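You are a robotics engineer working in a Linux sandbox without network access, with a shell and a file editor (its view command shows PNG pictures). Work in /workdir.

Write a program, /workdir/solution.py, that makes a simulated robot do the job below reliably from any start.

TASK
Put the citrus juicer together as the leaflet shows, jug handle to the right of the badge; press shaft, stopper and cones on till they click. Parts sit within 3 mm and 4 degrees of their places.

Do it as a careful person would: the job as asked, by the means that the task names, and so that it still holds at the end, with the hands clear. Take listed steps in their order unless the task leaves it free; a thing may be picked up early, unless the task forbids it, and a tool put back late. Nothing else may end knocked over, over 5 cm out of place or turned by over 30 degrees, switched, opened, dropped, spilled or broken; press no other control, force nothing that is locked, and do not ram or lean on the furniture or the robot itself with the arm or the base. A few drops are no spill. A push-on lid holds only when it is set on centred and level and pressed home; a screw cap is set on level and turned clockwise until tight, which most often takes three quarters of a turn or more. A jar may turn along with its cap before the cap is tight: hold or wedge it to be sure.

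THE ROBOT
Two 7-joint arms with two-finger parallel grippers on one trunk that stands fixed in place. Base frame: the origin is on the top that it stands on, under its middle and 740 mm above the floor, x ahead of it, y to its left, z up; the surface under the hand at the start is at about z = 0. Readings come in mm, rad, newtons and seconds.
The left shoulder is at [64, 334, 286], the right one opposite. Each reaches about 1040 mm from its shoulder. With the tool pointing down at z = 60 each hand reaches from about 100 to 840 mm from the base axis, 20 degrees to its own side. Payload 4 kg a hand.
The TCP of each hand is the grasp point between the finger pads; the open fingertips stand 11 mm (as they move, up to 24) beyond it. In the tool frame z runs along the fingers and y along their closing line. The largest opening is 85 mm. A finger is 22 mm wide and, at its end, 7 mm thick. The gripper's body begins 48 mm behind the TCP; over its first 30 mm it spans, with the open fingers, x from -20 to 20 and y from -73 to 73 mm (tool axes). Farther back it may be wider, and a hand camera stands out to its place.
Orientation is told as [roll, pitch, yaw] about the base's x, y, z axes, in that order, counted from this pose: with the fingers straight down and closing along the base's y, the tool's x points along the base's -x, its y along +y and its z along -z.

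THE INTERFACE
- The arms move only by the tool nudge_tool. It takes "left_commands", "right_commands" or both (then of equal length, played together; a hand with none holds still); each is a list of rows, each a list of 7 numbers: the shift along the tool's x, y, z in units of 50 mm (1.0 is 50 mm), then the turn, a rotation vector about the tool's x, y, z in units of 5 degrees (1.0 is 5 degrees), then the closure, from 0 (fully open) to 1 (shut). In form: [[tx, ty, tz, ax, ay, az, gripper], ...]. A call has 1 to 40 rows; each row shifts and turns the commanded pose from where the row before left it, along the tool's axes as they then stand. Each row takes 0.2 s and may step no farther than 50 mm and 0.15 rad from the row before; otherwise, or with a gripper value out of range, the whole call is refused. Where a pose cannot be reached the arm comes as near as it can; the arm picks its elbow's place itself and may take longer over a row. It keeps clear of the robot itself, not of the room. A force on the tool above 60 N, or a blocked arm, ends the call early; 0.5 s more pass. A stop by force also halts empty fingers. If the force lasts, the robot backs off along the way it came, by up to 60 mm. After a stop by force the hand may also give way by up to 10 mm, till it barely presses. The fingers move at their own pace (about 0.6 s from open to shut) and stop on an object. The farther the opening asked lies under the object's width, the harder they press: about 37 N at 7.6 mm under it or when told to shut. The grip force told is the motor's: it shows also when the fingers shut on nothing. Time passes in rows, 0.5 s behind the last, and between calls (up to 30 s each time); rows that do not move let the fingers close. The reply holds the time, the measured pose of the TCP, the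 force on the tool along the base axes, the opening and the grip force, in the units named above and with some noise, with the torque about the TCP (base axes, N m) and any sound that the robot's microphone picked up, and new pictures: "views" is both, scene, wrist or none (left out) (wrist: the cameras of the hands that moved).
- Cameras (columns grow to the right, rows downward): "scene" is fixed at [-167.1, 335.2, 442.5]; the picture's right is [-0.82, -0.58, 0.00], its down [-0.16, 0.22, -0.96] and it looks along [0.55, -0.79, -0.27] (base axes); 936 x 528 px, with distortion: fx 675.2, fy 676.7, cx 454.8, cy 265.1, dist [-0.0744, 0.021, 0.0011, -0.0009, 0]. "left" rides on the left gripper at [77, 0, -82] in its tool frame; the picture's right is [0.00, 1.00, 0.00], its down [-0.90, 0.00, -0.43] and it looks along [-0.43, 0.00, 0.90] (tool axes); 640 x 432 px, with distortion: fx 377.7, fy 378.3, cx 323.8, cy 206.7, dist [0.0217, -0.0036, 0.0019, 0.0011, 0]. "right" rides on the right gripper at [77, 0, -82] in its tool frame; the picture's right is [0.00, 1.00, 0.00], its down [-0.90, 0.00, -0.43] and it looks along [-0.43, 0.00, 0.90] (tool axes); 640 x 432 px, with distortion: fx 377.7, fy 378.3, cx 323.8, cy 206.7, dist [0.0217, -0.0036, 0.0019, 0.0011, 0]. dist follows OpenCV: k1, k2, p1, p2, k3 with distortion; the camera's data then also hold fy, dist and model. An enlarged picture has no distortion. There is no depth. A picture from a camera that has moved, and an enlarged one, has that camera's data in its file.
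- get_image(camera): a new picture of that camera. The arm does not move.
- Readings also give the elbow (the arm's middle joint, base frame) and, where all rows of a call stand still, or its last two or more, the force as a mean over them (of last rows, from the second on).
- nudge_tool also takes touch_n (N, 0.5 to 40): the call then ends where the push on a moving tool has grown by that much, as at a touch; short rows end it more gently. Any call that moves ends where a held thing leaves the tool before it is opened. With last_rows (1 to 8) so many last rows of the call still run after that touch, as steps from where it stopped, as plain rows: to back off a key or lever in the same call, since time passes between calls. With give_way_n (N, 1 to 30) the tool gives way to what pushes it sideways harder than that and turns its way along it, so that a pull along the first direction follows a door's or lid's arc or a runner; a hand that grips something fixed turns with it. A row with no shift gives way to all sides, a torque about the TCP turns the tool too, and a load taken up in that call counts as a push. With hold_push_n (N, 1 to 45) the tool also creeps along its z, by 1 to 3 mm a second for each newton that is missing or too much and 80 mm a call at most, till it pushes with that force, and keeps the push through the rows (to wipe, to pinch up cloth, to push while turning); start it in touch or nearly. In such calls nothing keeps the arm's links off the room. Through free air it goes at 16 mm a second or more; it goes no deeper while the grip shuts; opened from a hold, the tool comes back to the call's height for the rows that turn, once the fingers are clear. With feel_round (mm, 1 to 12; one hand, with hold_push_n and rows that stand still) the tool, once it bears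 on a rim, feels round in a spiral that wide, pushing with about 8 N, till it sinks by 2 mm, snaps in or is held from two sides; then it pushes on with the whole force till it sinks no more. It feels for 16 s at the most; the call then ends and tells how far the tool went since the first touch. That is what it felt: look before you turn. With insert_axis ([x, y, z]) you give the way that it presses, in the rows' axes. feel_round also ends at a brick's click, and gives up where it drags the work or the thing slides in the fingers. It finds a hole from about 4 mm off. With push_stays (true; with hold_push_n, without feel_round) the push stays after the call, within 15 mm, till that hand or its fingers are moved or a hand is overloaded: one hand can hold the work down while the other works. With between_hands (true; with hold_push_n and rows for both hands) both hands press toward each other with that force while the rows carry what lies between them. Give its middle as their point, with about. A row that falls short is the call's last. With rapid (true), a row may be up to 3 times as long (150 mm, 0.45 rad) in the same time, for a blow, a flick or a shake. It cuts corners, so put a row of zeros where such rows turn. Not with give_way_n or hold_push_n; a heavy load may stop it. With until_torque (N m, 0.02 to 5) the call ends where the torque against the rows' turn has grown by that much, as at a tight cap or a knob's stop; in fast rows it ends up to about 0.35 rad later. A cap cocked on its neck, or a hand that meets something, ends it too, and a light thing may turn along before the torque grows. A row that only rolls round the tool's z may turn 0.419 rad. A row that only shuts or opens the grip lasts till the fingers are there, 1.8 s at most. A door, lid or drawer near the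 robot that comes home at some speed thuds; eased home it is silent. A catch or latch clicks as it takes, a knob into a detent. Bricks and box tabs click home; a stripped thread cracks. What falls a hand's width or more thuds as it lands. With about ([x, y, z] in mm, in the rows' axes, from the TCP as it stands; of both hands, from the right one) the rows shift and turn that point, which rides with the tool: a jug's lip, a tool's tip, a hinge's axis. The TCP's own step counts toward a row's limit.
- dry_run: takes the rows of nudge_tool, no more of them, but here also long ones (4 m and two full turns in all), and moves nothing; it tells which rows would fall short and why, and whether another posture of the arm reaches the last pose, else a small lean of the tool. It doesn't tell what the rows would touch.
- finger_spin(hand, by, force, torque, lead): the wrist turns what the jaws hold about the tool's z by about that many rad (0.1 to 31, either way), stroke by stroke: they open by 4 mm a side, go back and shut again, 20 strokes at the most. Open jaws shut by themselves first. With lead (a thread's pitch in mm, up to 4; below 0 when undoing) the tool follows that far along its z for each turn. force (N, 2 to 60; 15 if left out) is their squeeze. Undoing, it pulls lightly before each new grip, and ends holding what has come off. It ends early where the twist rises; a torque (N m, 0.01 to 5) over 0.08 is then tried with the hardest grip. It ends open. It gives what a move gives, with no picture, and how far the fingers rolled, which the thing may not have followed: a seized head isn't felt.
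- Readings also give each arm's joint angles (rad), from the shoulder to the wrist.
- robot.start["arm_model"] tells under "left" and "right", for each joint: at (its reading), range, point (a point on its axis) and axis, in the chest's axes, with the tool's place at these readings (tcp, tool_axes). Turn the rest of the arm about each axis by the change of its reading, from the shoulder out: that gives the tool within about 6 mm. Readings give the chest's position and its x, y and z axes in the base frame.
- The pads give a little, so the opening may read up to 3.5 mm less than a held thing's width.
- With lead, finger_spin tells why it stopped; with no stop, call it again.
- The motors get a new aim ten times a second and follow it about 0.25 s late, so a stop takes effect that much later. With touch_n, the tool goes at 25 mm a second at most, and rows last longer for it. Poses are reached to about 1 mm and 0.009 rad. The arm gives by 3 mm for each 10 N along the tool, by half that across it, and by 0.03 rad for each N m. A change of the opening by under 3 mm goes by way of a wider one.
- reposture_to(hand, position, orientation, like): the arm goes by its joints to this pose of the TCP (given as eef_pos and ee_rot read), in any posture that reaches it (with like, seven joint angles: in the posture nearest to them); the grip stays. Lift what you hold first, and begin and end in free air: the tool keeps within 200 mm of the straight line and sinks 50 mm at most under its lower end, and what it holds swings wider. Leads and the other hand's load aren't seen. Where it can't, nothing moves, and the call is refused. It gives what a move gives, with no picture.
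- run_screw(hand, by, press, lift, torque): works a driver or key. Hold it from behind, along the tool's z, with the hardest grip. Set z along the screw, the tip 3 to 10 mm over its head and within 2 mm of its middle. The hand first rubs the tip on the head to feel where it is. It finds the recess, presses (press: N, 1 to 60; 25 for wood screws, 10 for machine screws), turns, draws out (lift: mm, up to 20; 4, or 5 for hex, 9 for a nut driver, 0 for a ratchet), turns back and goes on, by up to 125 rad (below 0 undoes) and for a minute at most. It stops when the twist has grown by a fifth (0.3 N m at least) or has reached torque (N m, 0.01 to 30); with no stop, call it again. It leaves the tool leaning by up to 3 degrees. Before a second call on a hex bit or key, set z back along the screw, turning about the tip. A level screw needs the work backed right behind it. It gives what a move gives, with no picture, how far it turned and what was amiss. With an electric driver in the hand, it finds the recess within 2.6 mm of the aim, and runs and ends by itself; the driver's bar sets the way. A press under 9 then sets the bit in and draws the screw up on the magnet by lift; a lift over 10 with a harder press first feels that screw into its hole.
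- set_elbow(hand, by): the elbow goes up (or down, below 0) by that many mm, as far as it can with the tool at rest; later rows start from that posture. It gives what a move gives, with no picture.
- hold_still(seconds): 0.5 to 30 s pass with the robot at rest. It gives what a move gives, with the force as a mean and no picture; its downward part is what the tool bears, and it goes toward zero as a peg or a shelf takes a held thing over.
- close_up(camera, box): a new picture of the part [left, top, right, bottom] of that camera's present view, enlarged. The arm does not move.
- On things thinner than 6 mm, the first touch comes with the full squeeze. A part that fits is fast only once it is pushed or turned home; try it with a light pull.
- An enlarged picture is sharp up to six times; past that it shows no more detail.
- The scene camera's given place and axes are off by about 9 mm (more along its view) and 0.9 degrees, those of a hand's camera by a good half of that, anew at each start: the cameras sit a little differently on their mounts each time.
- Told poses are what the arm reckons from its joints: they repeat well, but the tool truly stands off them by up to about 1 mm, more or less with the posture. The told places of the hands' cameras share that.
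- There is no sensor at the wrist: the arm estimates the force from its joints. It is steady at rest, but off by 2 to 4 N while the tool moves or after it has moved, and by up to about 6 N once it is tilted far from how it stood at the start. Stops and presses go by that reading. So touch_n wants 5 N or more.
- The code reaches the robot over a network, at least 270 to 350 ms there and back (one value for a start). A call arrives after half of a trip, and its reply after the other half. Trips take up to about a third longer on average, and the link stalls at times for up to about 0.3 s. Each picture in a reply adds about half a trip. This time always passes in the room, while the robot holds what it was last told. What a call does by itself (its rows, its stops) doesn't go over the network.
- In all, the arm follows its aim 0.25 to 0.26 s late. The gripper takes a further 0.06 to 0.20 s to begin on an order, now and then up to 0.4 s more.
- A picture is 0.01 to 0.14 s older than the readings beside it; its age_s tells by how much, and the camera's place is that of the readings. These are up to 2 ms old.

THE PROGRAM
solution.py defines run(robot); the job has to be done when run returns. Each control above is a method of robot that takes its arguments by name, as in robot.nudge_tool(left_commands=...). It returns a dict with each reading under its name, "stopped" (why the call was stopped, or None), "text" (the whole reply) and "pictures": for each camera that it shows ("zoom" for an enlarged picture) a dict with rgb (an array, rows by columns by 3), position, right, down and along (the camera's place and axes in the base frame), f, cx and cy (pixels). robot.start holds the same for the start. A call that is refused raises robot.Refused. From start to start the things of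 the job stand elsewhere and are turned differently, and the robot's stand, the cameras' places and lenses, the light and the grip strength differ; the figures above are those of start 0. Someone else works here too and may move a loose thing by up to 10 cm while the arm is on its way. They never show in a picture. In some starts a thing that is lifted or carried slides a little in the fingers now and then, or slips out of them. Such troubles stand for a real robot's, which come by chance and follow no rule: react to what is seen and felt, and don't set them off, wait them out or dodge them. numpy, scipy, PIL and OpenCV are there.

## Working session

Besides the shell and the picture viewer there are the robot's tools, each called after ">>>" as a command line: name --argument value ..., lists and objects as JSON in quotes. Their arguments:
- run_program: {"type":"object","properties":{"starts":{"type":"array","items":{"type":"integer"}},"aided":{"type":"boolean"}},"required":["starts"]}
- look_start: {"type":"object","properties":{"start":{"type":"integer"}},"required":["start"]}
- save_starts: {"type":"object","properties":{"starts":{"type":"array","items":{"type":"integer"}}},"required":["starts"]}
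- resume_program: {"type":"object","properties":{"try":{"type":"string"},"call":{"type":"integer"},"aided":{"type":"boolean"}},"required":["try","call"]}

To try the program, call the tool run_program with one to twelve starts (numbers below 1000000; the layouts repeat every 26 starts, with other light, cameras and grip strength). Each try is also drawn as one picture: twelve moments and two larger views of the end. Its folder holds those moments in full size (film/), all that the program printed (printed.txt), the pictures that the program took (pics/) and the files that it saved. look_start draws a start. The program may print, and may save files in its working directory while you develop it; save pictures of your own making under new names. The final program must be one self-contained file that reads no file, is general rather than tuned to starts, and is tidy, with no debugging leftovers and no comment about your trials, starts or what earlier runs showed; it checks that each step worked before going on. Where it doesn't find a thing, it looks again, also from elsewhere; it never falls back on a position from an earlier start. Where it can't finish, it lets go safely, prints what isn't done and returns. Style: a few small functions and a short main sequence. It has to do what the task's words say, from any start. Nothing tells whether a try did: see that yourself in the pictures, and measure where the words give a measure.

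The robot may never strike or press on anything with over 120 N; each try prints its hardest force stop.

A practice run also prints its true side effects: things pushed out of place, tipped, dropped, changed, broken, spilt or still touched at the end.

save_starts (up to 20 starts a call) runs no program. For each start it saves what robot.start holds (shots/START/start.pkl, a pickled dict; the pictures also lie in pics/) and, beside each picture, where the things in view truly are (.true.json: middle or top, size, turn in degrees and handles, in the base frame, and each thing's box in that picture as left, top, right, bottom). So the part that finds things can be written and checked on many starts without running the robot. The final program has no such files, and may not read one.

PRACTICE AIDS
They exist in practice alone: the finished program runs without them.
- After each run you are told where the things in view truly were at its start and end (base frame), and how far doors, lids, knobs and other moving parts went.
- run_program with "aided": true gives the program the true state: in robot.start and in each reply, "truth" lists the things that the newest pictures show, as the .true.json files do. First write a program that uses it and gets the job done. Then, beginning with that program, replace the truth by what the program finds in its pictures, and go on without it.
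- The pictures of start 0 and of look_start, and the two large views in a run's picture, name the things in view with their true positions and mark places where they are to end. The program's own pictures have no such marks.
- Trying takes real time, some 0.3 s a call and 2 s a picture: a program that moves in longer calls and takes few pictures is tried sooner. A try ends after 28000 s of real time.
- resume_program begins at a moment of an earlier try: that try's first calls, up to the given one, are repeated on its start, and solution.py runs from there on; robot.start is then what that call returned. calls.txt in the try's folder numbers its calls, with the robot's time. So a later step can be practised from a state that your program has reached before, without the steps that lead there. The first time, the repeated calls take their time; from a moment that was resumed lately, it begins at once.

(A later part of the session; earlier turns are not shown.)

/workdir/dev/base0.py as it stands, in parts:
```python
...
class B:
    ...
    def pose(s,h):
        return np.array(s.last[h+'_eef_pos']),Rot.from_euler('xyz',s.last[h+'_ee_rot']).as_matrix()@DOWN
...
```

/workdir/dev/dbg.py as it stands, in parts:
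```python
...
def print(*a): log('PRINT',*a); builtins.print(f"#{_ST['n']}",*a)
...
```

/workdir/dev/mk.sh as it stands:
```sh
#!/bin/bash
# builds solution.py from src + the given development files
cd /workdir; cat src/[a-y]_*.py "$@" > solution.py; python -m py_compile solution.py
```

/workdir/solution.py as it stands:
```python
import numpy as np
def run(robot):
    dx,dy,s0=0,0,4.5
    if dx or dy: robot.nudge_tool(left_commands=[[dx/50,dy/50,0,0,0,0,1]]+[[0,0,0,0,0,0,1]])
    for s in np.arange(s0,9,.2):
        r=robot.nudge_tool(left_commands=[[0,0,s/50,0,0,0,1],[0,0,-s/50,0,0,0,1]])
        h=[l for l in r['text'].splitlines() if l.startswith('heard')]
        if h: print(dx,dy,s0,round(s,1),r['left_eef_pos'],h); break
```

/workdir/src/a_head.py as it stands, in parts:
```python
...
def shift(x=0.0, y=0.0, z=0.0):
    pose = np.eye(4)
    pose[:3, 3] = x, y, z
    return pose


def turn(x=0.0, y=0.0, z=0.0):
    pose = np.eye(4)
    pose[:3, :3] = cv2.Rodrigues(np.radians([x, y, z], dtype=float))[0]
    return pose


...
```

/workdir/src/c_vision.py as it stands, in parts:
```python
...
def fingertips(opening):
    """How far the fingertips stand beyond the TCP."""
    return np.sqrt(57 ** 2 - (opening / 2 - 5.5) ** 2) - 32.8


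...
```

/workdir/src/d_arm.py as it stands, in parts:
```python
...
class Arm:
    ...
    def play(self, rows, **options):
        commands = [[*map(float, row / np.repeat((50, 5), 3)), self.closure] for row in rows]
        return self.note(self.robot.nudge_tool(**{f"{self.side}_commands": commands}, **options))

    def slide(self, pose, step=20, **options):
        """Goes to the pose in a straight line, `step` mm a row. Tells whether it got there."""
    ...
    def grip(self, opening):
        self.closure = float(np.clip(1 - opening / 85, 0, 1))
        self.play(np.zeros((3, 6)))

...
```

```bash
cd /workdir; cat > /tmp/x.py <<'E'
def show(tag,arm,r):
    print(tag,arm.pose[:3,3].round(1),r['left_ft_force'],r['left_wrist_torque'],arm.opening,[l for l in r['text'].splitlines() if l.startswith('heard')])
def pry(arm,part,yaw):
    place=shift(230,94)@shift(*part.seat)
    grasp=turn(z=yaw)@shift(z=part.tips+11)@DOWN@shift(z=11-fingertips(part.width))
    tool=place@grasp
    arm.slide(shift(z=20)@arm.aim); arm.grip(part.width+12); arm.slide(shift(z=70)@tool); arm.slide(tool,step=5)
    arm.grip(0); show('grip',arm,arm.play(np.zeros((2,6))))
    pops=arm.pops; pivot=place@shift(z=15)@turn(z=yaw)
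    for a in np.arange(1,9):
        arm.slide(pivot@turn(x=a)@inv(pivot)@tool); show((a,arm.pops),arm,arm.play(np.zeros((2,6))))
        if arm.pops>pops: break
    arm.slide(tool); arm.grip(part.width+12); arm.slide(shift(z=80)@tool,step=8); print(arm.snaps,arm.pops)
def dabs(arm,part,yaw,n):
    on=shift(230,94)@shift(*part.seat)@shift(z=part.shape.top+fingertips(0))@turn(z=yaw)@DOWN
    arm.grip(0); arm.slide(shift(z=5)@on,step=3); s0=arm.snaps
    for s in np.arange(3,9,.2):
        k=arm.snaps,arm.pops; arm.dab(s)
        if k!=(arm.snaps,arm.pops): print('dab',round(s,1),arm.snaps,arm.pops)
        if arm.snaps>=s0+n: break
def run(robot):
    arm=Arm(robot,'left'); arm.closure=1.0; arm.snaps=arm.pops=0
    pry(arm,SMALL_CONE,33.5); dabs(arm,SMALL_CONE,33.5,2)
E
dev/mk.sh /tmp/x.py
```

```text
(no output)
```

>>> resume_program --try "077_start226" --call 308 --aided true

```text
start 226: the program ran to its end; ended at 724 s after 57 calls; force stops 0; side effects: none; picture: runs/084_start226/film.png
truly, at the start (base frame, mm): juicer base middle [230.0, 94.0, 35.0], turned -102.0 degrees; juice jug middle [192.0, -137.0, 35.0], turned -156.0 degrees; fine juice sieve middle [253.0, 325.0, 14.0], turned -174.0 degrees; pulp strainer middle [401.0, 312.0, 17.0], turned -91.0 degrees; pulp wiper middle [403.0, 38.0, 8.0], turned -82.0 degrees; dust cover middle [392.0, -95.0, 37.0], turned -86.0 degrees; drive shaft middle [99.0, 136.0, 52.0], turned -139.0 degrees; spout stopper middle [384.0, 174.0, 11.0], turned 148.0 degrees; small reamer cone middle [354.0, 463.0, 20.0], turned -31.0 degrees; large reamer cone middle [308.0, -284.0, 27.0], turned 65.0 degrees; juicer leaflet middle [579.0, 90.0, 133.0], turned -90.0 degrees; press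 spindle middle [275.0, 585.0, 31.0], turned -90.0 degrees; spindle holder middle [275.0, 585.0, 15.0], turned -90.0 degrees; wooden leg middle [250.0, 670.0, 30.0], turned -90.0 degrees; three-armed plate middle [377.0, 735.0, 9.0], turned -90.0 degrees; wooden leg middle [250.0, 730.0, 30.0], turned -90.0 degrees
truly, at the end (base frame, mm): juicer base middle [230.0, 94.0, 35.0], turned -102.0 degrees; juice jug middle [229.0, 88.0, 97.0], turned -101.0 degrees; fine juice sieve middle [231.0, 93.0, 133.0], turned -97.0 degrees; pulp strainer middle [230.0, 94.0, 144.0], turned -178.0 degrees; pulp wiper middle [231.0, 93.0, 138.0], turned -102.0 degrees; dust cover middle [392.0, -95.0, 37.0], turned -86.0 degrees; drive shaft middle [231.0, 93.0, 114.0], turned -151.0 degrees; spout stopper middle [246.0, 169.0, 127.0], turned 150.0 degrees; small reamer cone middle [231.0, 93.0, 167.0], turned -42.0 degrees; large reamer cone middle [308.0, -284.0, 27.0], turned 65.0 degrees; juicer leaflet middle [579.0, 90.0, 133.0], turned -90.0 degrees
grip [230.2  94.4 172.6] [-1.5, -2.6, 2.6] [0.31, -0.21, 0.15] 40.3 []
(np.int64(1), 0) [230.4  93.8 172.8] [-0.5, -3.1, 2.8] [0.16, -0.3, -0.02] 40.3 []
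(np.int64(2), 0) [230.7  93.  173. ] [1.0, -4.4, 1.9] [-0.06, -0.3, 0.04] 40.3 []
(np.int64(3), 0) [231.2  92.3 173.2] [1.0, -4.3, 1.9] [-0.33, -0.43, 0.14] 40.3 []
(np.int64(4), 0) [231.9  91.2 173.8] [1.5, -4.2, 1.7] [-0.42, -0.37, 0.12] 40.3 []
(np.int64(5), 0) [232.4  90.7 174.1] [1.8, -3.8, 1.1] [-0.64, -0.36, 0.0] 40.3 []
(np.int64(6), 0) [232.5  90.8 174.5] [1.7, -5.2, 0.4] [-0.48, -0.47, -0.1] 40.7 []
(np.int64(7), 0) [233.1  89.8 174.3] [1.1, -5.0, 2.1] [-0.72, -0.53, 0.06] 40.7 []
(np.int64(8), 0) [233.2  89.8 174.7] [0.7, -5.5, 1.9] [-0.59, -0.66, 0.07] 40.7 []
0 0
```

```bash
cd /workdir; cat > /tmp/x.py <<'E'
C=(230,94); YAW=33.5
def pull(arm,part):
    tool=shift(*C)@shift(*part.seat)@turn(z=YAW)@shift(z=part.tips+11)@DOWN@shift(z=11-fingertips(part.width))
    arm.grip(part.width+12); arm.slide(tool,step=8)
    arm.grip(0); pops=arm.pops; out=[]
    for a in np.arange(1,13):
        r=arm.play([np.array([0,0,-1.,0,0,0])]); arm.aim=shift(z=1)@arm.aim; out.append((round(float(arm.pose[2,3]-tool[2,3]),1),r['left_ft_force'][2]))
        if arm.pops>pops: break
    print('pull',pops,arm.pops,out)
    arm.slide(shift(z=4)@tool); arm.grip(part.width+12); arm.slide(shift(z=55)@tool,step=8)
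def dabs(arm,part):
    on=shift(*C)@shift(*part.seat)@shift(z=part.shape.top+fingertips(0))@turn(z=YAW)@DOWN
    arm.grip(0); arm.slide(shift(z=5)@on,step=3); s0=arm.snaps
    for s in np.arange(4,8,.2):
        k=arm.snaps,arm.pops; arm.dab(s)
        if k!=(arm.snaps,arm.pops): print('dab',round(s,1),arm.snaps,arm.pops)
        if arm.snaps>s0: return True
def run(robot):
    arm=Arm(robot,'left'); arm.closure=1.0; arm.snaps=arm.pops=0
    for i in range(4):
        if not dabs(arm,SMALL_CONE): break
        pull(arm,SMALL_CONE)
E
dev/mk.sh /tmp/x.py
```

```text
(no output)
```

>>> resume_program --try "077_start226" --call 307 --aided true

```text
start 226: the program ran to its end; ended at 698 s after 38 calls; force stops 0; side effects: none; picture: runs/085_start226/film.png
truly, at the start (base frame, mm): juicer base middle [230.0, 94.0, 35.0], turned -102.0 degrees; juice jug middle [192.0, -137.0, 35.0], turned -156.0 degrees; fine juice sieve middle [253.0, 325.0, 14.0], turned -174.0 degrees; pulp strainer middle [401.0, 312.0, 17.0], turned -91.0 degrees; pulp wiper middle [403.0, 38.0, 8.0], turned -82.0 degrees; dust cover middle [392.0, -95.0, 37.0], turned -86.0 degrees; drive shaft middle [99.0, 136.0, 52.0], turned -139.0 degrees; spout stopper middle [384.0, 174.0, 11.0], turned 148.0 degrees; small reamer cone middle [354.0, 463.0, 20.0], turned -31.0 degrees; large reamer cone middle [308.0, -284.0, 27.0], turned 65.0 degrees; juicer leaflet middle [579.0, 90.0, 133.0], turned -90.0 degrees; press spindle middle [275.0, 585.0, 31.0], turned -90.0 degrees; spindle holder middle [275.0, 585.0, 15.0], turned -90.0 degrees; wooden leg middle [250.0, 670.0, 30.0], turned -90.0 degrees; three-armed plate middle [377.0, 735.0, 9.0], turned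 -90.0 degrees; wooden leg middle [250.0, 730.0, 30.0], turned -90.0 degrees
truly, at the end (base frame, mm): juicer base middle [230.0, 94.0, 35.0], turned -102.0 degrees; juice jug middle [230.0, 88.0, 97.0], turned -101.0 degrees; fine juice sieve middle [232.0, 93.0, 133.0], turned -97.0 degrees; pulp strainer middle [232.0, 93.0, 144.0], turned -178.0 degrees; pulp wiper middle [231.0, 94.0, 138.0], turned -101.0 degrees; dust cover middle [392.0, -95.0, 37.0], turned -86.0 degrees; drive shaft middle [230.0, 94.0, 114.0], turned -150.0 degrees; spout stopper middle [246.0, 169.0, 127.0], turned 150.0 degrees; small reamer cone middle [230.0, 94.0, 167.0], turned -41.0 degrees; large reamer cone middle [308.0, -284.0, 27.0], turned 65.0 degrees; juicer leaflet middle [579.0, 90.0, 133.0], turned -90.0 degrees
dab 4.8 1 0
pull 0 1 [(0.3, 1.5), (0.3, -1.9), (4.1, -2.6)]
```

```bash
cd /workdir; cat > /tmp/mkx.sh <<'E'
#!/bin/bash
cat > /workdir/solution.py <<F
import numpy as np
def run(robot):
    dx,dy,s0=$1,$2,$3
    if dx or dy: robot.nudge_tool(left_commands=[[dx/50,dy/50,0,0,0,0,1]]+[[0,0,0,0,0,0,1]])
    for s in [3,3,3,3,*np.arange(s0,9.5,.2)]:
        r=robot.nudge_tool(left_commands=[[0,0,s/50,0,0,0,1],[0,0,-s/50,0,0,0,1]])
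        h=[l for l in r['text'].splitlines() if l.startswith('heard')]
        if h: print(dx,dy,round(s,1),r['left_eef_pos'],h)
        if 'pop' in str(h): break
F
E
/tmp/mkx.sh 0 0 5.8
```

```text
(no output)
```

>>> resume_program --try "077_start226" --call 307 --aided true

```text
start 226: the program ran to its end; ended at 653 s after 6 calls; force stops 0; side effects: none; picture: runs/086_start226/film.png
truly, at the start (base frame, mm): juicer base middle [230.0, 94.0, 35.0], turned -102.0 degrees; juice jug middle [192.0, -137.0, 35.0], turned -156.0 degrees; fine juice sieve middle [253.0, 325.0, 14.0], turned -174.0 degrees; pulp strainer middle [401.0, 312.0, 17.0], turned -91.0 degrees; pulp wiper middle [403.0, 38.0, 8.0], turned -82.0 degrees; dust cover middle [392.0, -95.0, 37.0], turned -86.0 degrees; drive shaft middle [99.0, 136.0, 52.0], turned -139.0 degrees; spout stopper middle [384.0, 174.0, 11.0], turned 148.0 degrees; small reamer cone middle [354.0, 463.0, 20.0], turned -31.0 degrees; large reamer cone middle [308.0, -284.0, 27.0], turned 65.0 degrees; juicer leaflet middle [579.0, 90.0, 133.0], turned -90.0 degrees; press spindle middle [275.0, 585.0, 31.0], turned -90.0 degrees; spindle holder middle [275.0, 585.0, 15.0], turned -90.0 degrees; wooden leg middle [250.0, 670.0, 30.0], turned -90.0 degrees; three-armed plate middle [377.0, 735.0, 9.0], turned -90.0 degrees; wooden leg middle [250.0, 730.0, 30.0], turned -90.0 degrees
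truly, at the end (base frame, mm): juicer base middle [230.0, 94.0, 35.0], turned -102.0 degrees; juice jug middle [230.0, 88.0, 97.0], turned -101.0 degrees; fine juice sieve middle [232.0, 93.0, 133.0], turned -97.0 degrees; pulp strainer middle [232.0, 93.0, 144.0], turned -178.0 degrees; pulp wiper middle [231.0, 94.0, 138.0], turned -101.0 degrees; dust cover middle [392.0, -95.0, 37.0], turned -86.0 degrees; drive shaft middle [230.0, 94.0, 114.0], turned -151.0 degrees; spout stopper middle [246.0, 169.0, 127.0], turned 150.0 degrees; small reamer cone middle [230.0, 94.0, 167.0], turned -42.0 degrees; large reamer cone middle [308.0, -284.0, 27.0], turned 65.0 degrees; juicer leaflet middle [579.0, 90.0, 133.0], turned -90.0 degrees
0 0 5.8 [230.9, 92.6, 215.7] ['heard: snap']
0 0 6.0 [231.3, 92.1, 215.6] ['heard: pop']
```

```bash
/tmp/mkx.sh 0 2.2 5.8
```

```text
(no output)
```

>>> resume_program --try "077_start226" --call 307 --aided true

```text
start 226: the program ran to its end; ended at 653 s after 6 calls; force stops 0; side effects: none; picture: runs/087_start226/film.png
truly, at the start (base frame, mm): juicer base middle [230.0, 94.0, 35.0], turned -102.0 degrees; juice jug middle [192.0, -137.0, 35.0], turned -156.0 degrees; fine juice sieve middle [253.0, 325.0, 14.0], turned -174.0 degrees; pulp strainer middle [401.0, 312.0, 17.0], turned -91.0 degrees; pulp wiper middle [403.0, 38.0, 8.0], turned -82.0 degrees; dust cover middle [392.0, -95.0, 37.0], turned -86.0 degrees; drive shaft middle [99.0, 136.0, 52.0], turned -139.0 degrees; spout stopper middle [384.0, 174.0, 11.0], turned 148.0 degrees; small reamer cone middle [354.0, 463.0, 20.0], turned -31.0 degrees; large reamer cone middle [308.0, -284.0, 27.0], turned 65.0 degrees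; juicer leaflet middle [579.0, 90.0, 133.0], turned -90.0 degrees; press spindle middle [275.0, 585.0, 31.0], turned -90.0 degrees; spindle holder middle [275.0, 585.0, 15.0], turned -90.0 degrees; wooden leg middle [250.0, 670.0, 30.0], turned -90.0 degrees; three-armed plate middle [377.0, 735.0, 9.0], turned -90.0 degrees; wooden leg middle [250.0, 730.0, 30.0], turned -90.0 degrees
truly, at the end (base frame, mm): juicer base middle [230.0, 94.0, 35.0], turned -102.0 degrees; juice jug middle [230.0, 88.0, 97.0], turned -101.0 degrees; fine juice sieve middle [232.0, 93.0, 133.0], turned -97.0 degrees; pulp strainer middle [232.0, 93.0, 144.0], turned -178.0 degrees; pulp wiper middle [231.0, 94.0, 138.0], turned -101.0 degrees; dust cover middle [392.0, -95.0, 37.0], turned -86.0 degrees; drive shaft middle [230.0, 94.0, 114.0], turned -151.0 degrees; spout stopper middle [246.0, 169.0, 127.0], turned 150.0 degrees; small reamer cone middle [230.0, 94.0, 167.0], turned -42.0 degrees; large reamer cone middle [308.0, -284.0, 27.0], turned 65.0 degrees; juicer leaflet middle [579.0, 90.0, 133.0], turned -90.0 degrees
0 2.2 5.8 [229.9, 94.3, 215.5] ['heard: snap, pop']
```

```bash
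/tmp/mkx.sh 0 4.8 5.8
```

```text
(no output)
```

>>> resume_program --try "077_start226" --call 307 --aided true

```text
start 226: the program ran to its end; ended at 655 s after 8 calls; force stops 0; side effects: none; picture: runs/088_start226/film.png
truly, at the start (base frame, mm): juicer base middle [230.0, 94.0, 35.0], turned -102.0 degrees; juice jug middle [192.0, -137.0, 35.0], turned -156.0 degrees; fine juice sieve middle [253.0, 325.0, 14.0], turned -174.0 degrees; pulp strainer middle [401.0, 312.0, 17.0], turned -91.0 degrees; pulp wiper middle [403.0, 38.0, 8.0], turned -82.0 degrees; dust cover middle [392.0, -95.0, 37.0], turned -86.0 degrees; drive shaft middle [99.0, 136.0, 52.0], turned -139.0 degrees; spout stopper middle [384.0, 174.0, 11.0], turned 148.0 degrees; small reamer cone middle [354.0, 463.0, 20.0], turned -31.0 degrees; large reamer cone middle [308.0, -284.0, 27.0], turned 65.0 degrees; juicer leaflet middle [579.0, 90.0, 133.0], turned -90.0 degrees; press spindle middle [275.0, 585.0, 31.0], turned -90.0 degrees; spindle holder middle [275.0, 585.0, 15.0], turned -90.0 degrees; wooden leg middle [250.0, 670.0, 30.0], turned -90.0 degrees; three-armed plate middle [377.0, 735.0, 9.0], turned -90.0 degrees; wooden leg middle [250.0, 730.0, 30.0], turned -90.0 degrees
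truly, at the end (base frame, mm): juicer base middle [230.0, 94.0, 35.0], turned -102.0 degrees; juice jug middle [230.0, 88.0, 97.0], turned -101.0 degrees; fine juice sieve middle [232.0, 93.0, 133.0], turned -97.0 degrees; pulp strainer middle [232.0, 93.0, 144.0], turned -178.0 degrees; pulp wiper middle [231.0, 94.0, 138.0], turned -101.0 degrees; dust cover middle [392.0, -95.0, 37.0], turned -86.0 degrees; drive shaft middle [230.0, 94.0, 114.0], turned -151.0 degrees; spout stopper middle [246.0, 169.0, 127.0], turned 150.0 degrees; small reamer cone middle [230.0, 94.0, 167.0], turned -42.0 degrees; large reamer cone middle [308.0, -284.0, 27.0], turned 65.0 degrees; juicer leaflet middle [579.0, 90.0, 133.0], turned -90.0 degrees
0 4.8 5.8 [228.4, 96.4, 215.4] ['heard: snap']
0 4.8 6.2 [228.5, 96.9, 215.1] ['heard: pop']
```

```bash
/tmp/mkx.sh 0 -0.8 5.8
```

```text
(no output)
```

>>> resume_program --try "077_start226" --call 307 --aided true

```text
start 226: the program ran to its end; ended at 655 s after 8 calls; force stops 0; side effects: none; picture: runs/089_start226/film.png
truly, at the start (base frame, mm): juicer base middle [230.0, 94.0, 35.0], turned -102.0 degrees; juice jug middle [192.0, -137.0, 35.0], turned -156.0 degrees; fine juice sieve middle [253.0, 325.0, 14.0], turned -174.0 degrees; pulp strainer middle [401.0, 312.0, 17.0], turned -91.0 degrees; pulp wiper middle [403.0, 38.0, 8.0], turned -82.0 degrees; dust cover middle [392.0, -95.0, 37.0], turned -86.0 degrees; drive shaft middle [99.0, 136.0, 52.0], turned -139.0 degrees; spout stopper middle [384.0, 174.0, 11.0], turned 148.0 degrees; small reamer cone middle [354.0, 463.0, 20.0], turned -31.0 degrees; large reamer cone middle [308.0, -284.0, 27.0], turned 65.0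 degrees; juicer leaflet middle [579.0, 90.0, 133.0], turned -90.0 degrees; press spindle middle [275.0, 585.0, 31.0], turned -90.0 degrees; spindle holder middle [275.0, 585.0, 15.0], turned -90.0 degrees; wooden leg middle [250.0, 670.0, 30.0], turned -90.0 degrees; three-armed plate middle [377.0, 735.0, 9.0], turned -90.0 degrees; wooden leg middle [250.0, 730.0, 30.0], turned -90.0 degrees
truly, at the end (base frame, mm): juicer base middle [230.0, 94.0, 35.0], turned -102.0 degrees; juice jug middle [230.0, 88.0, 97.0], turned -101.0 degrees; fine juice sieve middle [232.0, 93.0, 133.0], turned -97.0 degrees; pulp strainer middle [232.0, 93.0, 144.0], turned -178.0 degrees; pulp wiper middle [231.0, 94.0, 138.0], turned -101.0 degrees; dust cover middle [392.0, -95.0, 37.0], turned -86.0 degrees; drive shaft middle [230.0, 94.0, 114.0], turned -151.0 degrees; spout stopper middle [246.0, 169.0, 127.0], turned 150.0 degrees; small reamer cone middle [230.0, 94.0, 167.0], turned -42.0 degrees; large reamer cone middle [308.0, -284.0, 27.0], turned 65.0 degrees; juicer leaflet middle [579.0, 90.0, 133.0], turned -90.0 degrees
0 -0.8 5.8 [231.3, 91.7, 215.2] ['heard: snap']
0 -0.8 6.2 [231.3, 91.7, 215.1] ['heard: pop']
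```

```bash
cd /workdir; cat > /tmp/mkx.sh <<'E'
#!/bin/bash
cat > /workdir/solution.py <<F
import numpy as np
def run(robot):
    kx,ky=$1,$2
    robot.nudge_tool(left_commands=[[-5*kx/50,(2.2-5*ky)/50,0,0,0,0,1]]+[[0,0,0,0,0,0,1]])
    for s in [3,3,3,3,*np.arange(4.4,9.5,.2)]:
        d=np.round([kx*s,ky*s,s],1)/50
        r=robot.nudge_tool(left_commands=[[*d.tolist(),0,0,0,1],[*(-d).tolist(),0,0,0,1]])
        h=[l for l in r['text'].splitlines() if l.startswith('heard')]
        if h: print(kx,ky,round(s,1),r['left_eef_pos'],h)
        if 'pop' in str(h): break
F
E
/tmp/mkx.sh 0 0.4
```

```text
(no output)
```

>>> resume_program --try "077_start226" --call 307 --aided true

```text
start 226: the program ran to its end; ended at 665 s after 16 calls; force stops 0; side effects: none; picture: runs/090_start226/film.png
truly, at the start (base frame, mm): juicer base middle [230.0, 94.0, 35.0], turned -102.0 degrees; juice jug middle [192.0, -137.0, 35.0], turned -156.0 degrees; fine juice sieve middle [253.0, 325.0, 14.0], turned -174.0 degrees; pulp strainer middle [401.0, 312.0, 17.0], turned -91.0 degrees; pulp wiper middle [403.0, 38.0, 8.0], turned -82.0 degrees; dust cover middle [392.0, -95.0, 37.0], turned -86.0 degrees; drive shaft middle [99.0, 136.0, 52.0], turned -139.0 degrees; spout stopper middle [384.0, 174.0, 11.0], turned 148.0 degrees; small reamer cone middle [354.0, 463.0, 20.0], turned -31.0 degrees; large reamer cone middle [308.0, -284.0, 27.0], turned 65.0 degrees; juicer leaflet middle [579.0, 90.0, 133.0], turned -90.0 degrees; press spindle middle [275.0, 585.0, 31.0], turned -90.0 degrees; spindle holder middle [275.0, 585.0, 15.0], turned -90.0 degrees; wooden leg middle [250.0, 670.0, 30.0], turned -90.0 degrees; three-armed plate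 middle [377.0, 735.0, 9.0], turned -90.0 degrees; wooden leg middle [250.0, 730.0, 30.0], turned -90.0 degrees
truly, at the end (base frame, mm): juicer base middle [230.0, 94.0, 35.0], turned -102.0 degrees; juice jug middle [230.0, 88.0, 97.0], turned -101.0 degrees; fine juice sieve middle [232.0, 93.0, 133.0], turned -97.0 degrees; pulp strainer middle [232.0, 93.0, 144.0], turned -178.0 degrees; pulp wiper middle [231.0, 94.0, 138.0], turned -101.0 degrees; dust cover middle [392.0, -95.0, 37.0], turned -86.0 degrees; drive shaft middle [230.0, 94.0, 114.0], turned -151.0 degrees; spout stopper middle [246.0, 169.0, 127.0], turned 150.0 degrees; small reamer cone middle [230.0, 94.0, 167.0], turned -42.0 degrees; large reamer cone middle [308.0, -284.0, 27.0], turned 65.0 degrees; juicer leaflet middle [579.0, 90.0, 133.0], turned -90.0 degrees
0 0.4 5.0 [231.3, 92.5, 215.4] ['heard: snap']
0 0.4 6.4 [230.9, 92.9, 215.4] ['heard: pop']
```

```bash
/tmp/mkx.sh 0 -0.4
```

```text
(no output)
```

>>> resume_program --try "077_start226" --call 307 --aided true

```text
start 226: the program ran to its end; ended at 662 s after 14 calls; force stops 0; side effects: none; picture: runs/091_start226/film.png
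truly, at the start (base frame, mm): juicer base middle [230.0, 94.0, 35.0], turned -102.0 degrees; juice jug middle [192.0, -137.0, 35.0], turned -156.0 degrees; fine juice sieve middle [253.0, 325.0, 14.0], turned -174.0 degrees; pulp strainer middle [401.0, 312.0, 17.0], turned -91.0 degrees; pulp wiper middle [403.0, 38.0, 8.0], turned -82.0 degrees; dust cover middle [392.0, -95.0, 37.0], turned -86.0 degrees; drive shaft middle [99.0, 136.0, 52.0], turned -139.0 degrees; spout stopper middle [384.0, 174.0, 11.0], turned 148.0 degrees; small reamer cone middle [354.0, 463.0, 20.0], turned -31.0 degrees; large reamer cone middle [308.0, -284.0, 27.0], turned 65.0 degrees; juicer leaflet middle [579.0, 90.0, 133.0], turned -90.0 degrees; press spindle middle [275.0, 585.0, 31.0], turned -90.0 degrees; spindle holder middle [275.0, 585.0, 15.0], turned -90.0 degrees; wooden leg middle [250.0, 670.0, 30.0], turned -90.0 degrees; three-armed plate middle [377.0, 735.0, 9.0], turned -90.0 degrees; wooden leg middle [250.0, 730.0, 30.0], turned -90.0 degrees
truly, at the end (base frame, mm): juicer base middle [230.0, 94.0, 35.0], turned -102.0 degrees; juice jug middle [230.0, 88.0, 97.0], turned -101.0 degrees; fine juice sieve middle [232.0, 93.0, 133.0], turned -97.0 degrees; pulp strainer middle [232.0, 93.0, 144.0], turned -178.0 degrees; pulp wiper middle [231.0, 94.0, 138.0], turned -101.0 degrees; dust cover middle [392.0, -95.0, 37.0], turned -86.0 degrees; drive shaft middle [230.0, 94.0, 114.0], turned -151.0 degrees; spout stopper middle [246.0, 169.0, 127.0], turned 150.0 degrees; small reamer cone middle [230.0, 94.0, 167.0], turned -42.0 degrees; large reamer cone middle [308.0, -284.0, 27.0], turned 65.0 degrees; juicer leaflet middle [579.0, 90.0, 133.0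], turned -90.0 degrees
0 -0.4 4.8 [228.8, 96.1, 214.9] ['heard: snap']
0 -0.4 6.0 [228.9, 96.1, 215.0] ['heard: pop']
```

```bash
cd /workdir; cat > /tmp/mkx.sh <<'E'
#!/bin/bash
cat > /workdir/solution.py <<F
def run(robot):
    s=$1
    r=robot.nudge_tool(left_commands=[[0,0,s/50,0,0,0,1],[0,0,-s/50,0,0,0,1]])
    print(s,robot.start['left_eef_pos'],robot.start['left_ee_rot'],r['left_eef_pos'],r['left_ee_rot'],[l for l in r['text'].splitlines() if l.startswith('heard')])
F
E
/tmp/mkx.sh 5.1
```

```text
(no output)
```

>>> resume_program --try "077_start226" --call 307 --aided true

```text
start 226: the program ran to its end; ended at 646 s after 1 calls; force stops 0; side effects: none; picture: runs/092_start226/film.png
truly, at the start (base frame, mm): juicer base middle [230.0, 94.0, 35.0], turned -102.0 degrees; juice jug middle [192.0, -137.0, 35.0], turned -156.0 degrees; fine juice sieve middle [253.0, 325.0, 14.0], turned -174.0 degrees; pulp strainer middle [401.0, 312.0, 17.0], turned -91.0 degrees; pulp wiper middle [403.0, 38.0, 8.0], turned -82.0 degrees; dust cover middle [392.0, -95.0, 37.0], turned -86.0 degrees; drive shaft middle [99.0, 136.0, 52.0], turned -139.0 degrees; spout stopper middle [384.0, 174.0, 11.0], turned 148.0 degrees; small reamer cone middle [354.0, 463.0, 20.0], turned -31.0 degrees; large reamer cone middle [308.0, -284.0, 27.0], turned 65.0 degrees; juicer leaflet middle [579.0, 90.0, 133.0], turned -90.0 degrees; press spindle middle [275.0, 585.0, 31.0], turned -90.0 degrees; spindle holder middle [275.0, 585.0, 15.0], turned -90.0 degrees; wooden leg middle [250.0, 670.0, 30.0], turned -90.0 degrees; three-armed plate middle [377.0, 735.0, 9.0], turned -90.0 degrees; wooden leg middle [250.0, 730.0, 30.0], turned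 -90.0 degrees
truly, at the end (base frame, mm): juicer base middle [230.0, 94.0, 35.0], turned -102.0 degrees; juice jug middle [230.0, 88.0, 97.0], turned -101.0 degrees; fine juice sieve middle [232.0, 93.0, 133.0], turned -97.0 degrees; pulp strainer middle [232.0, 93.0, 144.0], turned -178.0 degrees; pulp wiper middle [231.0, 94.0, 138.0], turned -101.0 degrees; dust cover middle [392.0, -95.0, 37.0], turned -86.0 degrees; drive shaft middle [230.0, 94.0, 114.0], turned -151.0 degrees; spout stopper middle [246.0, 169.0, 127.0], turned 150.0 degrees; small reamer cone middle [230.0, 94.0, 167.0], turned -42.0 degrees; large reamer cone middle [308.0, -284.0, 27.0], turned 65.0 degrees; juicer leaflet middle [579.0, 90.0, 133.0], turned -90.0 degrees
5.1 [230.8, 92.6, 215.1] [0.004, 0.004, 0.585] [231.1, 92.0, 215.9] [0.004, 0.004, 0.585] ['heard: snap, pop']
```

```bash
/tmp/mkx.sh 4.8
```

```text
(no output)
```

>>> resume_program --try "077_start226" --call 307 --aided true

```text
start 226: the program ran to its end; ended at 646 s after 1 calls; force stops 0; side effects: none; picture: runs/093_start226/film.png
truly, at the start (base frame, mm): juicer base middle [230.0, 94.0, 35.0], turned -102.0 degrees; juice jug middle [192.0, -137.0, 35.0], turned -156.0 degrees; fine juice sieve middle [253.0, 325.0, 14.0], turned -174.0 degrees; pulp strainer middle [401.0, 312.0, 17.0], turned -91.0 degrees; pulp wiper middle [403.0, 38.0, 8.0], turned -82.0 degrees; dust cover middle [392.0, -95.0, 37.0], turned -86.0 degrees; drive shaft middle [99.0, 136.0, 52.0], turned -139.0 degrees; spout stopper middle [384.0, 174.0, 11.0], turned 148.0 degrees; small reamer cone middle [354.0, 463.0, 20.0], turned -31.0 degrees; large reamer cone middle [308.0, -284.0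, 27.0], turned 65.0 degrees; juicer leaflet middle [579.0, 90.0, 133.0], turned -90.0 degrees; press spindle middle [275.0, 585.0, 31.0], turned -90.0 degrees; spindle holder middle [275.0, 585.0, 15.0], turned -90.0 degrees; wooden leg middle [250.0, 670.0, 30.0], turned -90.0 degrees; three-armed plate middle [377.0, 735.0, 9.0], turned -90.0 degrees; wooden leg middle [250.0, 730.0, 30.0], turned -90.0 degrees
truly, at the end (base frame, mm): juicer base middle [230.0, 94.0, 35.0], turned -102.0 degrees; juice jug middle [230.0, 88.0, 97.0], turned -101.0 degrees; fine juice sieve middle [232.0, 93.0, 133.0], turned -97.0 degrees; pulp strainer middle [232.0, 93.0, 144.0], turned -178.0 degrees; pulp wiper middle [231.0, 94.0, 138.0], turned -101.0 degrees; dust cover middle [392.0, -95.0, 37.0], turned -86.0 degrees; drive shaft middle [230.0, 94.0, 114.0], turned -151.0 degrees; spout stopper middle [246.0, 169.0, 127.0], turned 150.0 degrees; small reamer cone middle [230.0, 94.0, 168.0], turned -42.0 degrees; large reamer cone middle [308.0, -284.0, 27.0], turned 65.0 degrees; juicer leaflet middle [579.0, 90.0, 133.0], turned -90.0 degrees
4.8 [230.8, 92.6, 215.1] [0.004, 0.004, 0.585] [231.2, 91.9, 215.1] [0.004, 0.004, 0.585] []
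```

```bash
cd /workdir; cat > solution.py <<'E'
import numpy as np,time
np.set_printoptions(precision=2,suppress=True,linewidth=200)
def run(robot):
    def go(*zs):
        r=robot.nudge_tool(left_commands=[[0,0,z/50,0,0,0,1] for z in zs]); return np.array(r['left_eef_pos'])
    print([go(0,0).tolist() for _ in range(3)]); go(-10,-10)
    for name,rows,pause in (('still1',(0,),0),('still10',(0,)*10,0),('dab',(5,-5),0),('dab pause',(5,-5),3),('dab x3',(5,-5)*3,0),('lead',(0,0,0,5,-5),0),('small',(2,-2),0),('big',(12,-12),0)):
        P=[]
        for i in range(60): time.sleep(pause); P.append(go(*rows))
        P=np.array(P); d=np.diff(P,axis=0)
        print(name,'sd',P.std(0),'step sd',d.std(0),'lag4',(P[4:]-P[:-4]).std(0),'top',np.sort(np.hypot(d[:,0],d[:,1]))[[30,-6,-3,-1]])
E
```

```text
(no output)
```

>>> resume_program --try "077_start226" --call 307 --aided true

```text
start 226: the program ran to its end; ended at 1593 s after 484 calls; force stops 0; side effects: none; picture: runs/094_start226/film.png
truly, at the start (base frame, mm): juicer base middle [230.0, 94.0, 35.0], turned -102.0 degrees; juice jug middle [192.0, -137.0, 35.0], turned -156.0 degrees; fine juice sieve middle [253.0, 325.0, 14.0], turned -174.0 degrees; pulp strainer middle [401.0, 312.0, 17.0], turned -91.0 degrees; pulp wiper middle [403.0, 38.0, 8.0], turned -82.0 degrees; dust cover middle [392.0, -95.0, 37.0], turned -86.0 degrees; drive shaft middle [99.0, 136.0, 52.0], turned -139.0 degrees; spout stopper middle [384.0, 174.0, 11.0], turned 148.0 degrees; small reamer cone middle [354.0, 463.0, 20.0], turned -31.0 degrees; large reamer cone middle [308.0, -284.0, 27.0], turned 65.0 degrees; juicer leaflet middle [579.0, 90.0, 133.0], turned -90.0 degrees; press spindle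 middle [275.0, 585.0, 31.0], turned -90.0 degrees; spindle holder middle [275.0, 585.0, 15.0], turned -90.0 degrees; wooden leg middle [250.0, 670.0, 30.0], turned -90.0 degrees; three-armed plate middle [377.0, 735.0, 9.0], turned -90.0 degrees; wooden leg middle [250.0, 730.0, 30.0], turned -90.0 degrees
truly, at the end (base frame, mm): juicer base middle [230.0, 94.0, 35.0], turned -102.0 degrees; juice jug middle [230.0, 88.0, 97.0], turned -101.0 degrees; fine juice sieve middle [232.0, 93.0, 133.0], turned -97.0 degrees; pulp strainer middle [232.0, 93.0, 144.0], turned -178.0 degrees; pulp wiper middle [231.0, 94.0, 138.0], turned -101.0 degrees; dust cover middle [392.0, -95.0, 37.0], turned -86.0 degrees; drive shaft middle [230.0, 94.0, 114.0], turned -151.0 degrees; spout stopper middle [246.0, 169.0, 127.0], turned 150.0 degrees; small reamer cone middle [230.0, 94.0, 168.0], turned -42.0 degrees; large reamer cone middle [308.0, -284.0, 27.0], turned 65.0 degrees; juicer leaflet middle [579.0, 90.0, 133.0], turned -90.0 degrees
[[230.8, 92.7, 215.0], [230.8, 92.7, 215.0], [230.8, 92.6, 215.0]]
still1 sd [0.   0.   0.01] step sd [0.   0.   0.01] lag4 [0.   0.   0.01] top [0. 0. 0. 0.]
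still10 sd [0. 0. 0.] step sd [0. 0. 0.] lag4 [0. 0. 0.] top [0. 0. 0. 0.]
dab sd [0.25 0.27 0.26] step sd [0.3  0.38 0.37] lag4 [0.3  0.34 0.36] top [0.32 0.81 0.94 1.  ]
dab pause sd [0.28 0.22 0.28] step sd [0.19 0.2  0.37] lag4 [0.28 0.26 0.32] top [0.22 0.5  0.64 0.73]
dab x3 sd [0.2  0.22 0.27] step sd [0.23 0.28 0.36] lag4 [0.32 0.33 0.35] top [0.28 0.58 0.64 0.86]
lead sd [0.17 0.15 0.29] step sd [0.14 0.14 0.42] lag4 [0.21 0.2  0.39] top [0.14 0.32 0.36 0.42]
small sd [0.11 0.12 0.19] step sd [0.11 0.14 0.23] lag4 [0.13 0.18 0.26] top [0.1  0.28 0.5  0.67]
big sd [0.19 0.23 0.23] step sd [0.22 0.29 0.35] lag4 [0.25 0.29 0.33] top [0.22 0.64 0.78 1.  ]
```

```bash
cd /workdir; cat > solution.py <<'E'
import numpy as np,time,collections
np.set_printoptions(precision=2,suppress=True,linewidth=200)
def run(robot):
    def go(*zs):
        r=robot.nudge_tool(left_commands=[[0,0,z/50,0,0,0,1] for z in zs]); return np.array(r['left_eef_pos'])
    go(-20,-20)
    for place in range(2):
        D=collections.defaultdict(list)
        for block in range(8):
            for name,rows in (('dab',(5,-5)),('lead',(0,0,0,5,-5)),('2.5',(2.5,-2.5)),('2.5 lead',(0,0,0,2.5,-2.5)),('1.5',(1.5,-1.5))):
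                P=np.array([go(*rows) for i in range(12)]); D[name]+=list(np.diff(P[1:],axis=0))
                if block==3 and name=='dab': print(P.T-P.mean(0)[:,None])
            go(-0.3)
        for name,d in D.items():
            d=np.array(d); print(P[0],name,'step sd',d.std(0),np.percentile(np.hypot(d[:,0],d[:,1]),[50,80,90,97,100]))
        robot.nudge_tool(left_commands=[[0,-0.5,0,0,0,0,1]]*9)
E
```

```text
(no output)
```

>>> resume_program --try "077_start226" --call 307 --aided true

```text
start 226: the program ran to its end; ended at 2088 s after 979 calls; force stops 0; side effects: none; picture: runs/095_start226/film.png
truly, at the start (base frame, mm): juicer base middle [230.0, 94.0, 35.0], turned -102.0 degrees; juice jug middle [192.0, -137.0, 35.0], turned -156.0 degrees; fine juice sieve middle [253.0, 325.0, 14.0], turned -174.0 degrees; pulp strainer middle [401.0, 312.0, 17.0], turned -91.0 degrees; pulp wiper middle [403.0, 38.0, 8.0], turned -82.0 degrees; dust cover middle [392.0, -95.0, 37.0], turned -86.0 degrees; drive shaft middle [99.0, 136.0, 52.0], turned -139.0 degrees; spout stopper middle [384.0, 174.0, 11.0], turned 148.0 degrees; small reamer cone middle [354.0, 463.0, 20.0], turned -31.0 degrees; large reamer cone middle [308.0, -284.0, 27.0], turned 65.0 degrees; juicer leaflet middle [579.0, 90.0, 133.0], turned -90.0 degrees; press spindle middle [275.0, 585.0, 31.0], turned -90.0 degrees; spindle holder middle [275.0, 585.0, 15.0], turned -90.0 degrees; wooden leg middle [250.0, 670.0, 30.0], turned -90.0 degrees; three-armed plate middle [377.0, 735.0, 9.0], turned -90.0 degrees; wooden leg middle [250.0, 730.0, 30.0], turned -90.0 degrees
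truly, at the end (base frame, mm): juicer base middle [230.0, 94.0, 35.0], turned -102.0 degrees; juice jug middle [230.0, 88.0, 97.0], turned -101.0 degrees; fine juice sieve middle [232.0, 93.0, 133.0], turned -97.0 degrees; pulp strainer middle [232.0, 93.0, 144.0], turned -178.0 degrees; pulp wiper middle [231.0, 94.0, 138.0], turned -101.0 degrees; dust cover middle [392.0, -95.0, 37.0], turned -86.0 degrees; spout stopper middle [246.0, 169.0, 127.0], turned 150.0 degrees; small reamer cone middle [230.0, 94.0, 168.0], turned -42.0 degrees; large reamer cone middle [308.0, -284.0, 27.0], turned 65.0 degrees; juicer leaflet middle [579.0, 90.0, 133.0], turned -90.0 degrees
[[ 0.13  0.03 -0.17  0.23 -0.07  0.03 -0.17  0.13 -0.07 -0.17 -0.17  0.23]
 [-0.11  0.19  0.19 -0.11  0.19 -0.01  0.09 -0.31  0.09 -0.01 -0.01 -0.21]
 [ 0.45 -0.45  0.25  0.25  0.05 -0.35  0.15  0.15  0.05 -0.45 -0.25  0.15]]
[231.9  93.1 257.6] dab step sd [0.21 0.28 0.45] [0.22 0.37 0.54 0.8  1.36]
[231.9  93.1 257.6] lead step sd [0.24 0.25 0.36] [0.22 0.42 0.54 0.82 0.92]
[231.9  93.1 257.6] 2.5 step sd [0.17 0.19 0.39] [0.1  0.22 0.36 0.81 0.86]
[231.9  93.1 257.6] 2.5 lead step sd [0.15 0.19 0.34] [0.14 0.22 0.36 0.55 0.99]
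[231.9  93.1 257.6] 1.5 step sd [0.17 0.17 0.25] [0.1  0.15 0.36 0.68 1.21]
[[-0.21 -0.11 -0.01  0.19  0.19  0.29 -0.21 -0.11  0.09 -0.01  0.09 -0.21]
 [ 0.08 -0.12 -0.03 -0.22 -0.12 -0.22  0.47  0.38  0.08 -0.03 -0.33  0.08]
 [-0.2   0.1   0.2   0.3   0.1  -0.2  -0.1  -0.4  -0.    0.1  -0.    0.1 ]]
[354.5 -95.6 259.4] dab step sd [0.19 0.3  0.32] [0.22 0.42 0.6  0.81 1.08]
[354.5 -95.6 259.4] lead step sd [0.17 0.27 0.39] [0.17 0.36 0.54 0.77 0.94]
[354.5 -95.6 259.4] 2.5 step sd [0.25 0.27 0.33] [0.2  0.41 0.61 0.94 1.17]
[354.5 -95.6 259.4] 2.5 lead step sd [0.15 0.28 0.35] [0.1  0.32 0.58 0.89 1.17]
[354.5 -95.6 259.4] 1.5 step sd [0.16 0.2  0.35] [0.1  0.14 0.29 0.86 1.13]
```

```bash
cd /workdir; cat dev/mk.sh; dev/mk.sh; cmp solution.py dev/final_075.py && echo SAME; wc solution.py; python3 -m py_compile solution.py && echo OK
```

```text
#!/bin/bash
# builds solution.py from src + the given development files
cd /workdir; cat src/[a-y]_*.py "$@" > solution.py; python -m py_compile solution.py
SAME
 1429  9115 71992 solution.py
OK
```

```bash
cd /workdir; grep -nE "open\(|np\.load|pickle|truth|imwrite|\.save\(|import " solution.py; echo ---; tail -n 140 solution.py; ls dev
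```

```text
5:from contextlib import suppress
6:from dataclasses import dataclass, replace
7:from functools import cached_property
8:from itertools import islice, product
10:import cv2
11:import numpy as np
12:from numpy.linalg import inv, norm
13:from scipy.optimize import least_squares
14:from scipy.spatial.distance import cdist
15:from scipy.spatial.transform import Rotation
---


def inspect(bench, part):
    """Looks at the juicer. Gives the angle by which the part is turned on its seat, or None if it does not sit there."""
    place, seat = bench.places[bench.juicer], bench.seat(part)
    whole, others = bench.juicer.shape.topped(part.shape, shift(*part.seat)), [(bench.juicer.shape.core, place)]
    view = bench.look_at(moved(place, (*part.seat[:2], whole.top)), 200, bench.calibrated)
    found = facing([view], part, seat)[0] if part.period and part not in bench.fitted else seat
    view = bench.arm.zoom(whole, place, 10)
    found = swivel(view, part.shape, found) if part.period else seat
    found, agreement = track(view, part.shape, found, CLOSE_BY, (2, 2, 1.5, 0.7, 0.7, 0), others)
    if agreement > 0.52 and norm((found - seat)[:2, 3]) < 3.4 and abs((found - seat)[2, 3]) < 5 and lean_of(found) < 3.5:
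        return wrapped(yaw_of(found) - yaw_of(seat), part.period or 360)


def seize(bench, part):
    """Grips the part on the juicer."""
    place = bench.seat(part)
    options = [(0, arm, approach(part, place @ grasp), grasp) for arm in bench.calibrated for _, grasp in grasps(part, place, arm, [0])
               if fingers_clear(bench.juicer.shape, shift(*part.seat) @ grasp, part.width + 1)]
    for _, arm, (_, above, _), grasp in bench.ranked(options, 85, [bench.juicer, part])[:1]:
        bench.go(arm, shift(z=min(part.entry, 50)) @ above)
        found, agreement = track(arm.zoom(part.shape.core, place, 12), part.shape.core, place, CLOSE_BY, SIDEWAYS)
        arm.grip(part.width + 14)
        arm.lower((found if agreement > 0.45 else place) @ grasp)
        arm.grip(part.width - 7)
        if arm.opening > part.width - 5:
            arm.grip(0)
        if is_held(arm, part):
            arm.load, arm.hold, arm.sighted = part, inv(grasp), inv(grasp)
            return arm
    raise Setback(f"the fingers do not find the {part.name} on the juicer")


def true_up(bench, part):
    """Turns the part on its seat until it points the right way."""
    for leeway in (1.3, 1.3, 2.5, 2.5) if part is JUG else (3, 3, 3):
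        angle = inspect(bench, part)
        if angle is None or abs(angle) < leeway:
            return
        arm = seize(bench, part)
        arm.slide(arm.aim @ arm.hold @ turn(z=-angle) @ inv(arm.hold))
        release(bench, arm)
    raise Setback(f"the {part.name} does not turn to its place")


def secure(bench, part):
    """Makes sure that all catches are closed, and that the part is turned as it should be; so the jug after its stopper."""
    press_home(bench)
    if part.period or part is STOPPER:
        true_up(bench, JUG if part is STOPPER else part)
        press_home(bench)


def bring(bench, part):
    """Takes the part onto the juicer, or to a stopover on the table if it has to be taken anew from there."""
    arm, grasp, stopover = plan(bench, part)
    if arm not in bench.calibrated:
        calibrate(bench, arm)
    if stopover is None:
        seat = sight_seat(bench, part, arm, grasp)
        pick(bench, part, arm, grasp)
        insert(bench, arm, seat)
    else:
        pick(bench, part, arm, grasp)
        set_down(bench, arm, stopover)


def add_part(bench, part):
    """Does what the part's whereabouts call for, until it is in its place."""
    for _ in range(8):
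        on_table = part in bench.places and height_of(part, bench.places[part]) < 3
        if part in bench.fitted:
            return secure(bench, part)
        if not on_table and inspect(bench, part) is not None:
            bench.note_fitted(part)
        elif on_table and part not in bench.touched or hunt(bench, part):
            bring(bench, part)
        elif part in bench.places and norm((bench.places[part] - bench.seat(part))[:2, 3]) < 15:
            seize(bench, part)
            free_hand(bench)
        else:
            raise Setback(f"the {part.name} is nowhere to be seen")
    raise Setback(f"the {part.name} does not stay in its place")


def free_hand(bench):
    """Stands what the hand holds on the table, and backs off."""
    arm, part = bench.arm, bench.arm.load
    if part and is_held(arm, part):
        if norm((arm.pose @ arm.hold - bench.seat(part))[:2, 3]) < 20:
            arm.slide(shift(z=part.seat[2] + part.entry + HOVER - (arm.pose @ arm.hold)[2, 3]) @ arm.aim, step=3, touch_n=10)
        with suppress(Setback, StopIteration):
            return set_down(bench, arm, next(set_down_poses(bench, part, arm, arm.hold, [arm])))
    if part and is_held(arm, part):
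        arm.lower(shift(z=-8 - height_of(part, arm.pose @ arm.hold)) @ arm.aim)
    if part:
        return release(bench, arm)
    arm.grip(min(arm.opening + 12, 85))
    if arm.posture(arm.aim @ shift(z=-40)) is not None:
        arm.slide(arm.aim @ shift(z=-40))
    arm.grip(85)


def persist(bench, step, *things):
    """Tries the step; after a setback anew, with an empty hand and a new look at the juicer."""
    for attempt in range(ATTEMPTS):
        try:
            if attempt:
                free_hand(bench)
                if bench.calibrated and step is not find_juicer:
                    find_juicer(bench)
            return step(bench, *things)
        except Setback as why:
            print("Setback:", why)
    raise Setback("too many setbacks")


def withdraw(bench):
    """Takes the hands clear, empty."""
    try:
        free_hand(bench)
        bench.go(bench.arm, bench.arm.home)
    except Setback as why:
        print("The hand could not be taken clear:", why)


def run(robot):
    bench, to_do = Bench(robot), list(STEPS)
    try:
        survey(bench)
        for part in STEPS:
            persist(bench, add_part, part)
            to_do.remove(part)
    except Setback as why:
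        print(f"Giving up: {why}. Not done:", ", ".join(part.name for part in to_do))
    if bench.lost_catches > 0:
        print("Not done: a catch is open and does not click when pressed.")
    if bench.leaflet is not None:
        withdraw(bench)
base0.py
bias.py
c.sh
calls.py
cone.py
dbg.py
drop.py
e1.py
e2.py
e3.py
e4.py
e5.py
e6.py
e7.py
ed.py
few.py
final_070.py
final_075.py
g.sh
insp.py
kin.py
kin0.py
lay.png
lg.sh
m1.npy
masks.py
meas.py
mk.sh
mont.py
off.py
pics.py
plot.py
rz.py
show.py
snaps.py
t.py
t10.py
t11.py
t12.py
t13.py
t2.py
t3.py
t4.py
t5.py
t6.py
t7.py
t8.py
t9.py
tab.py
v.png
v1.png
```

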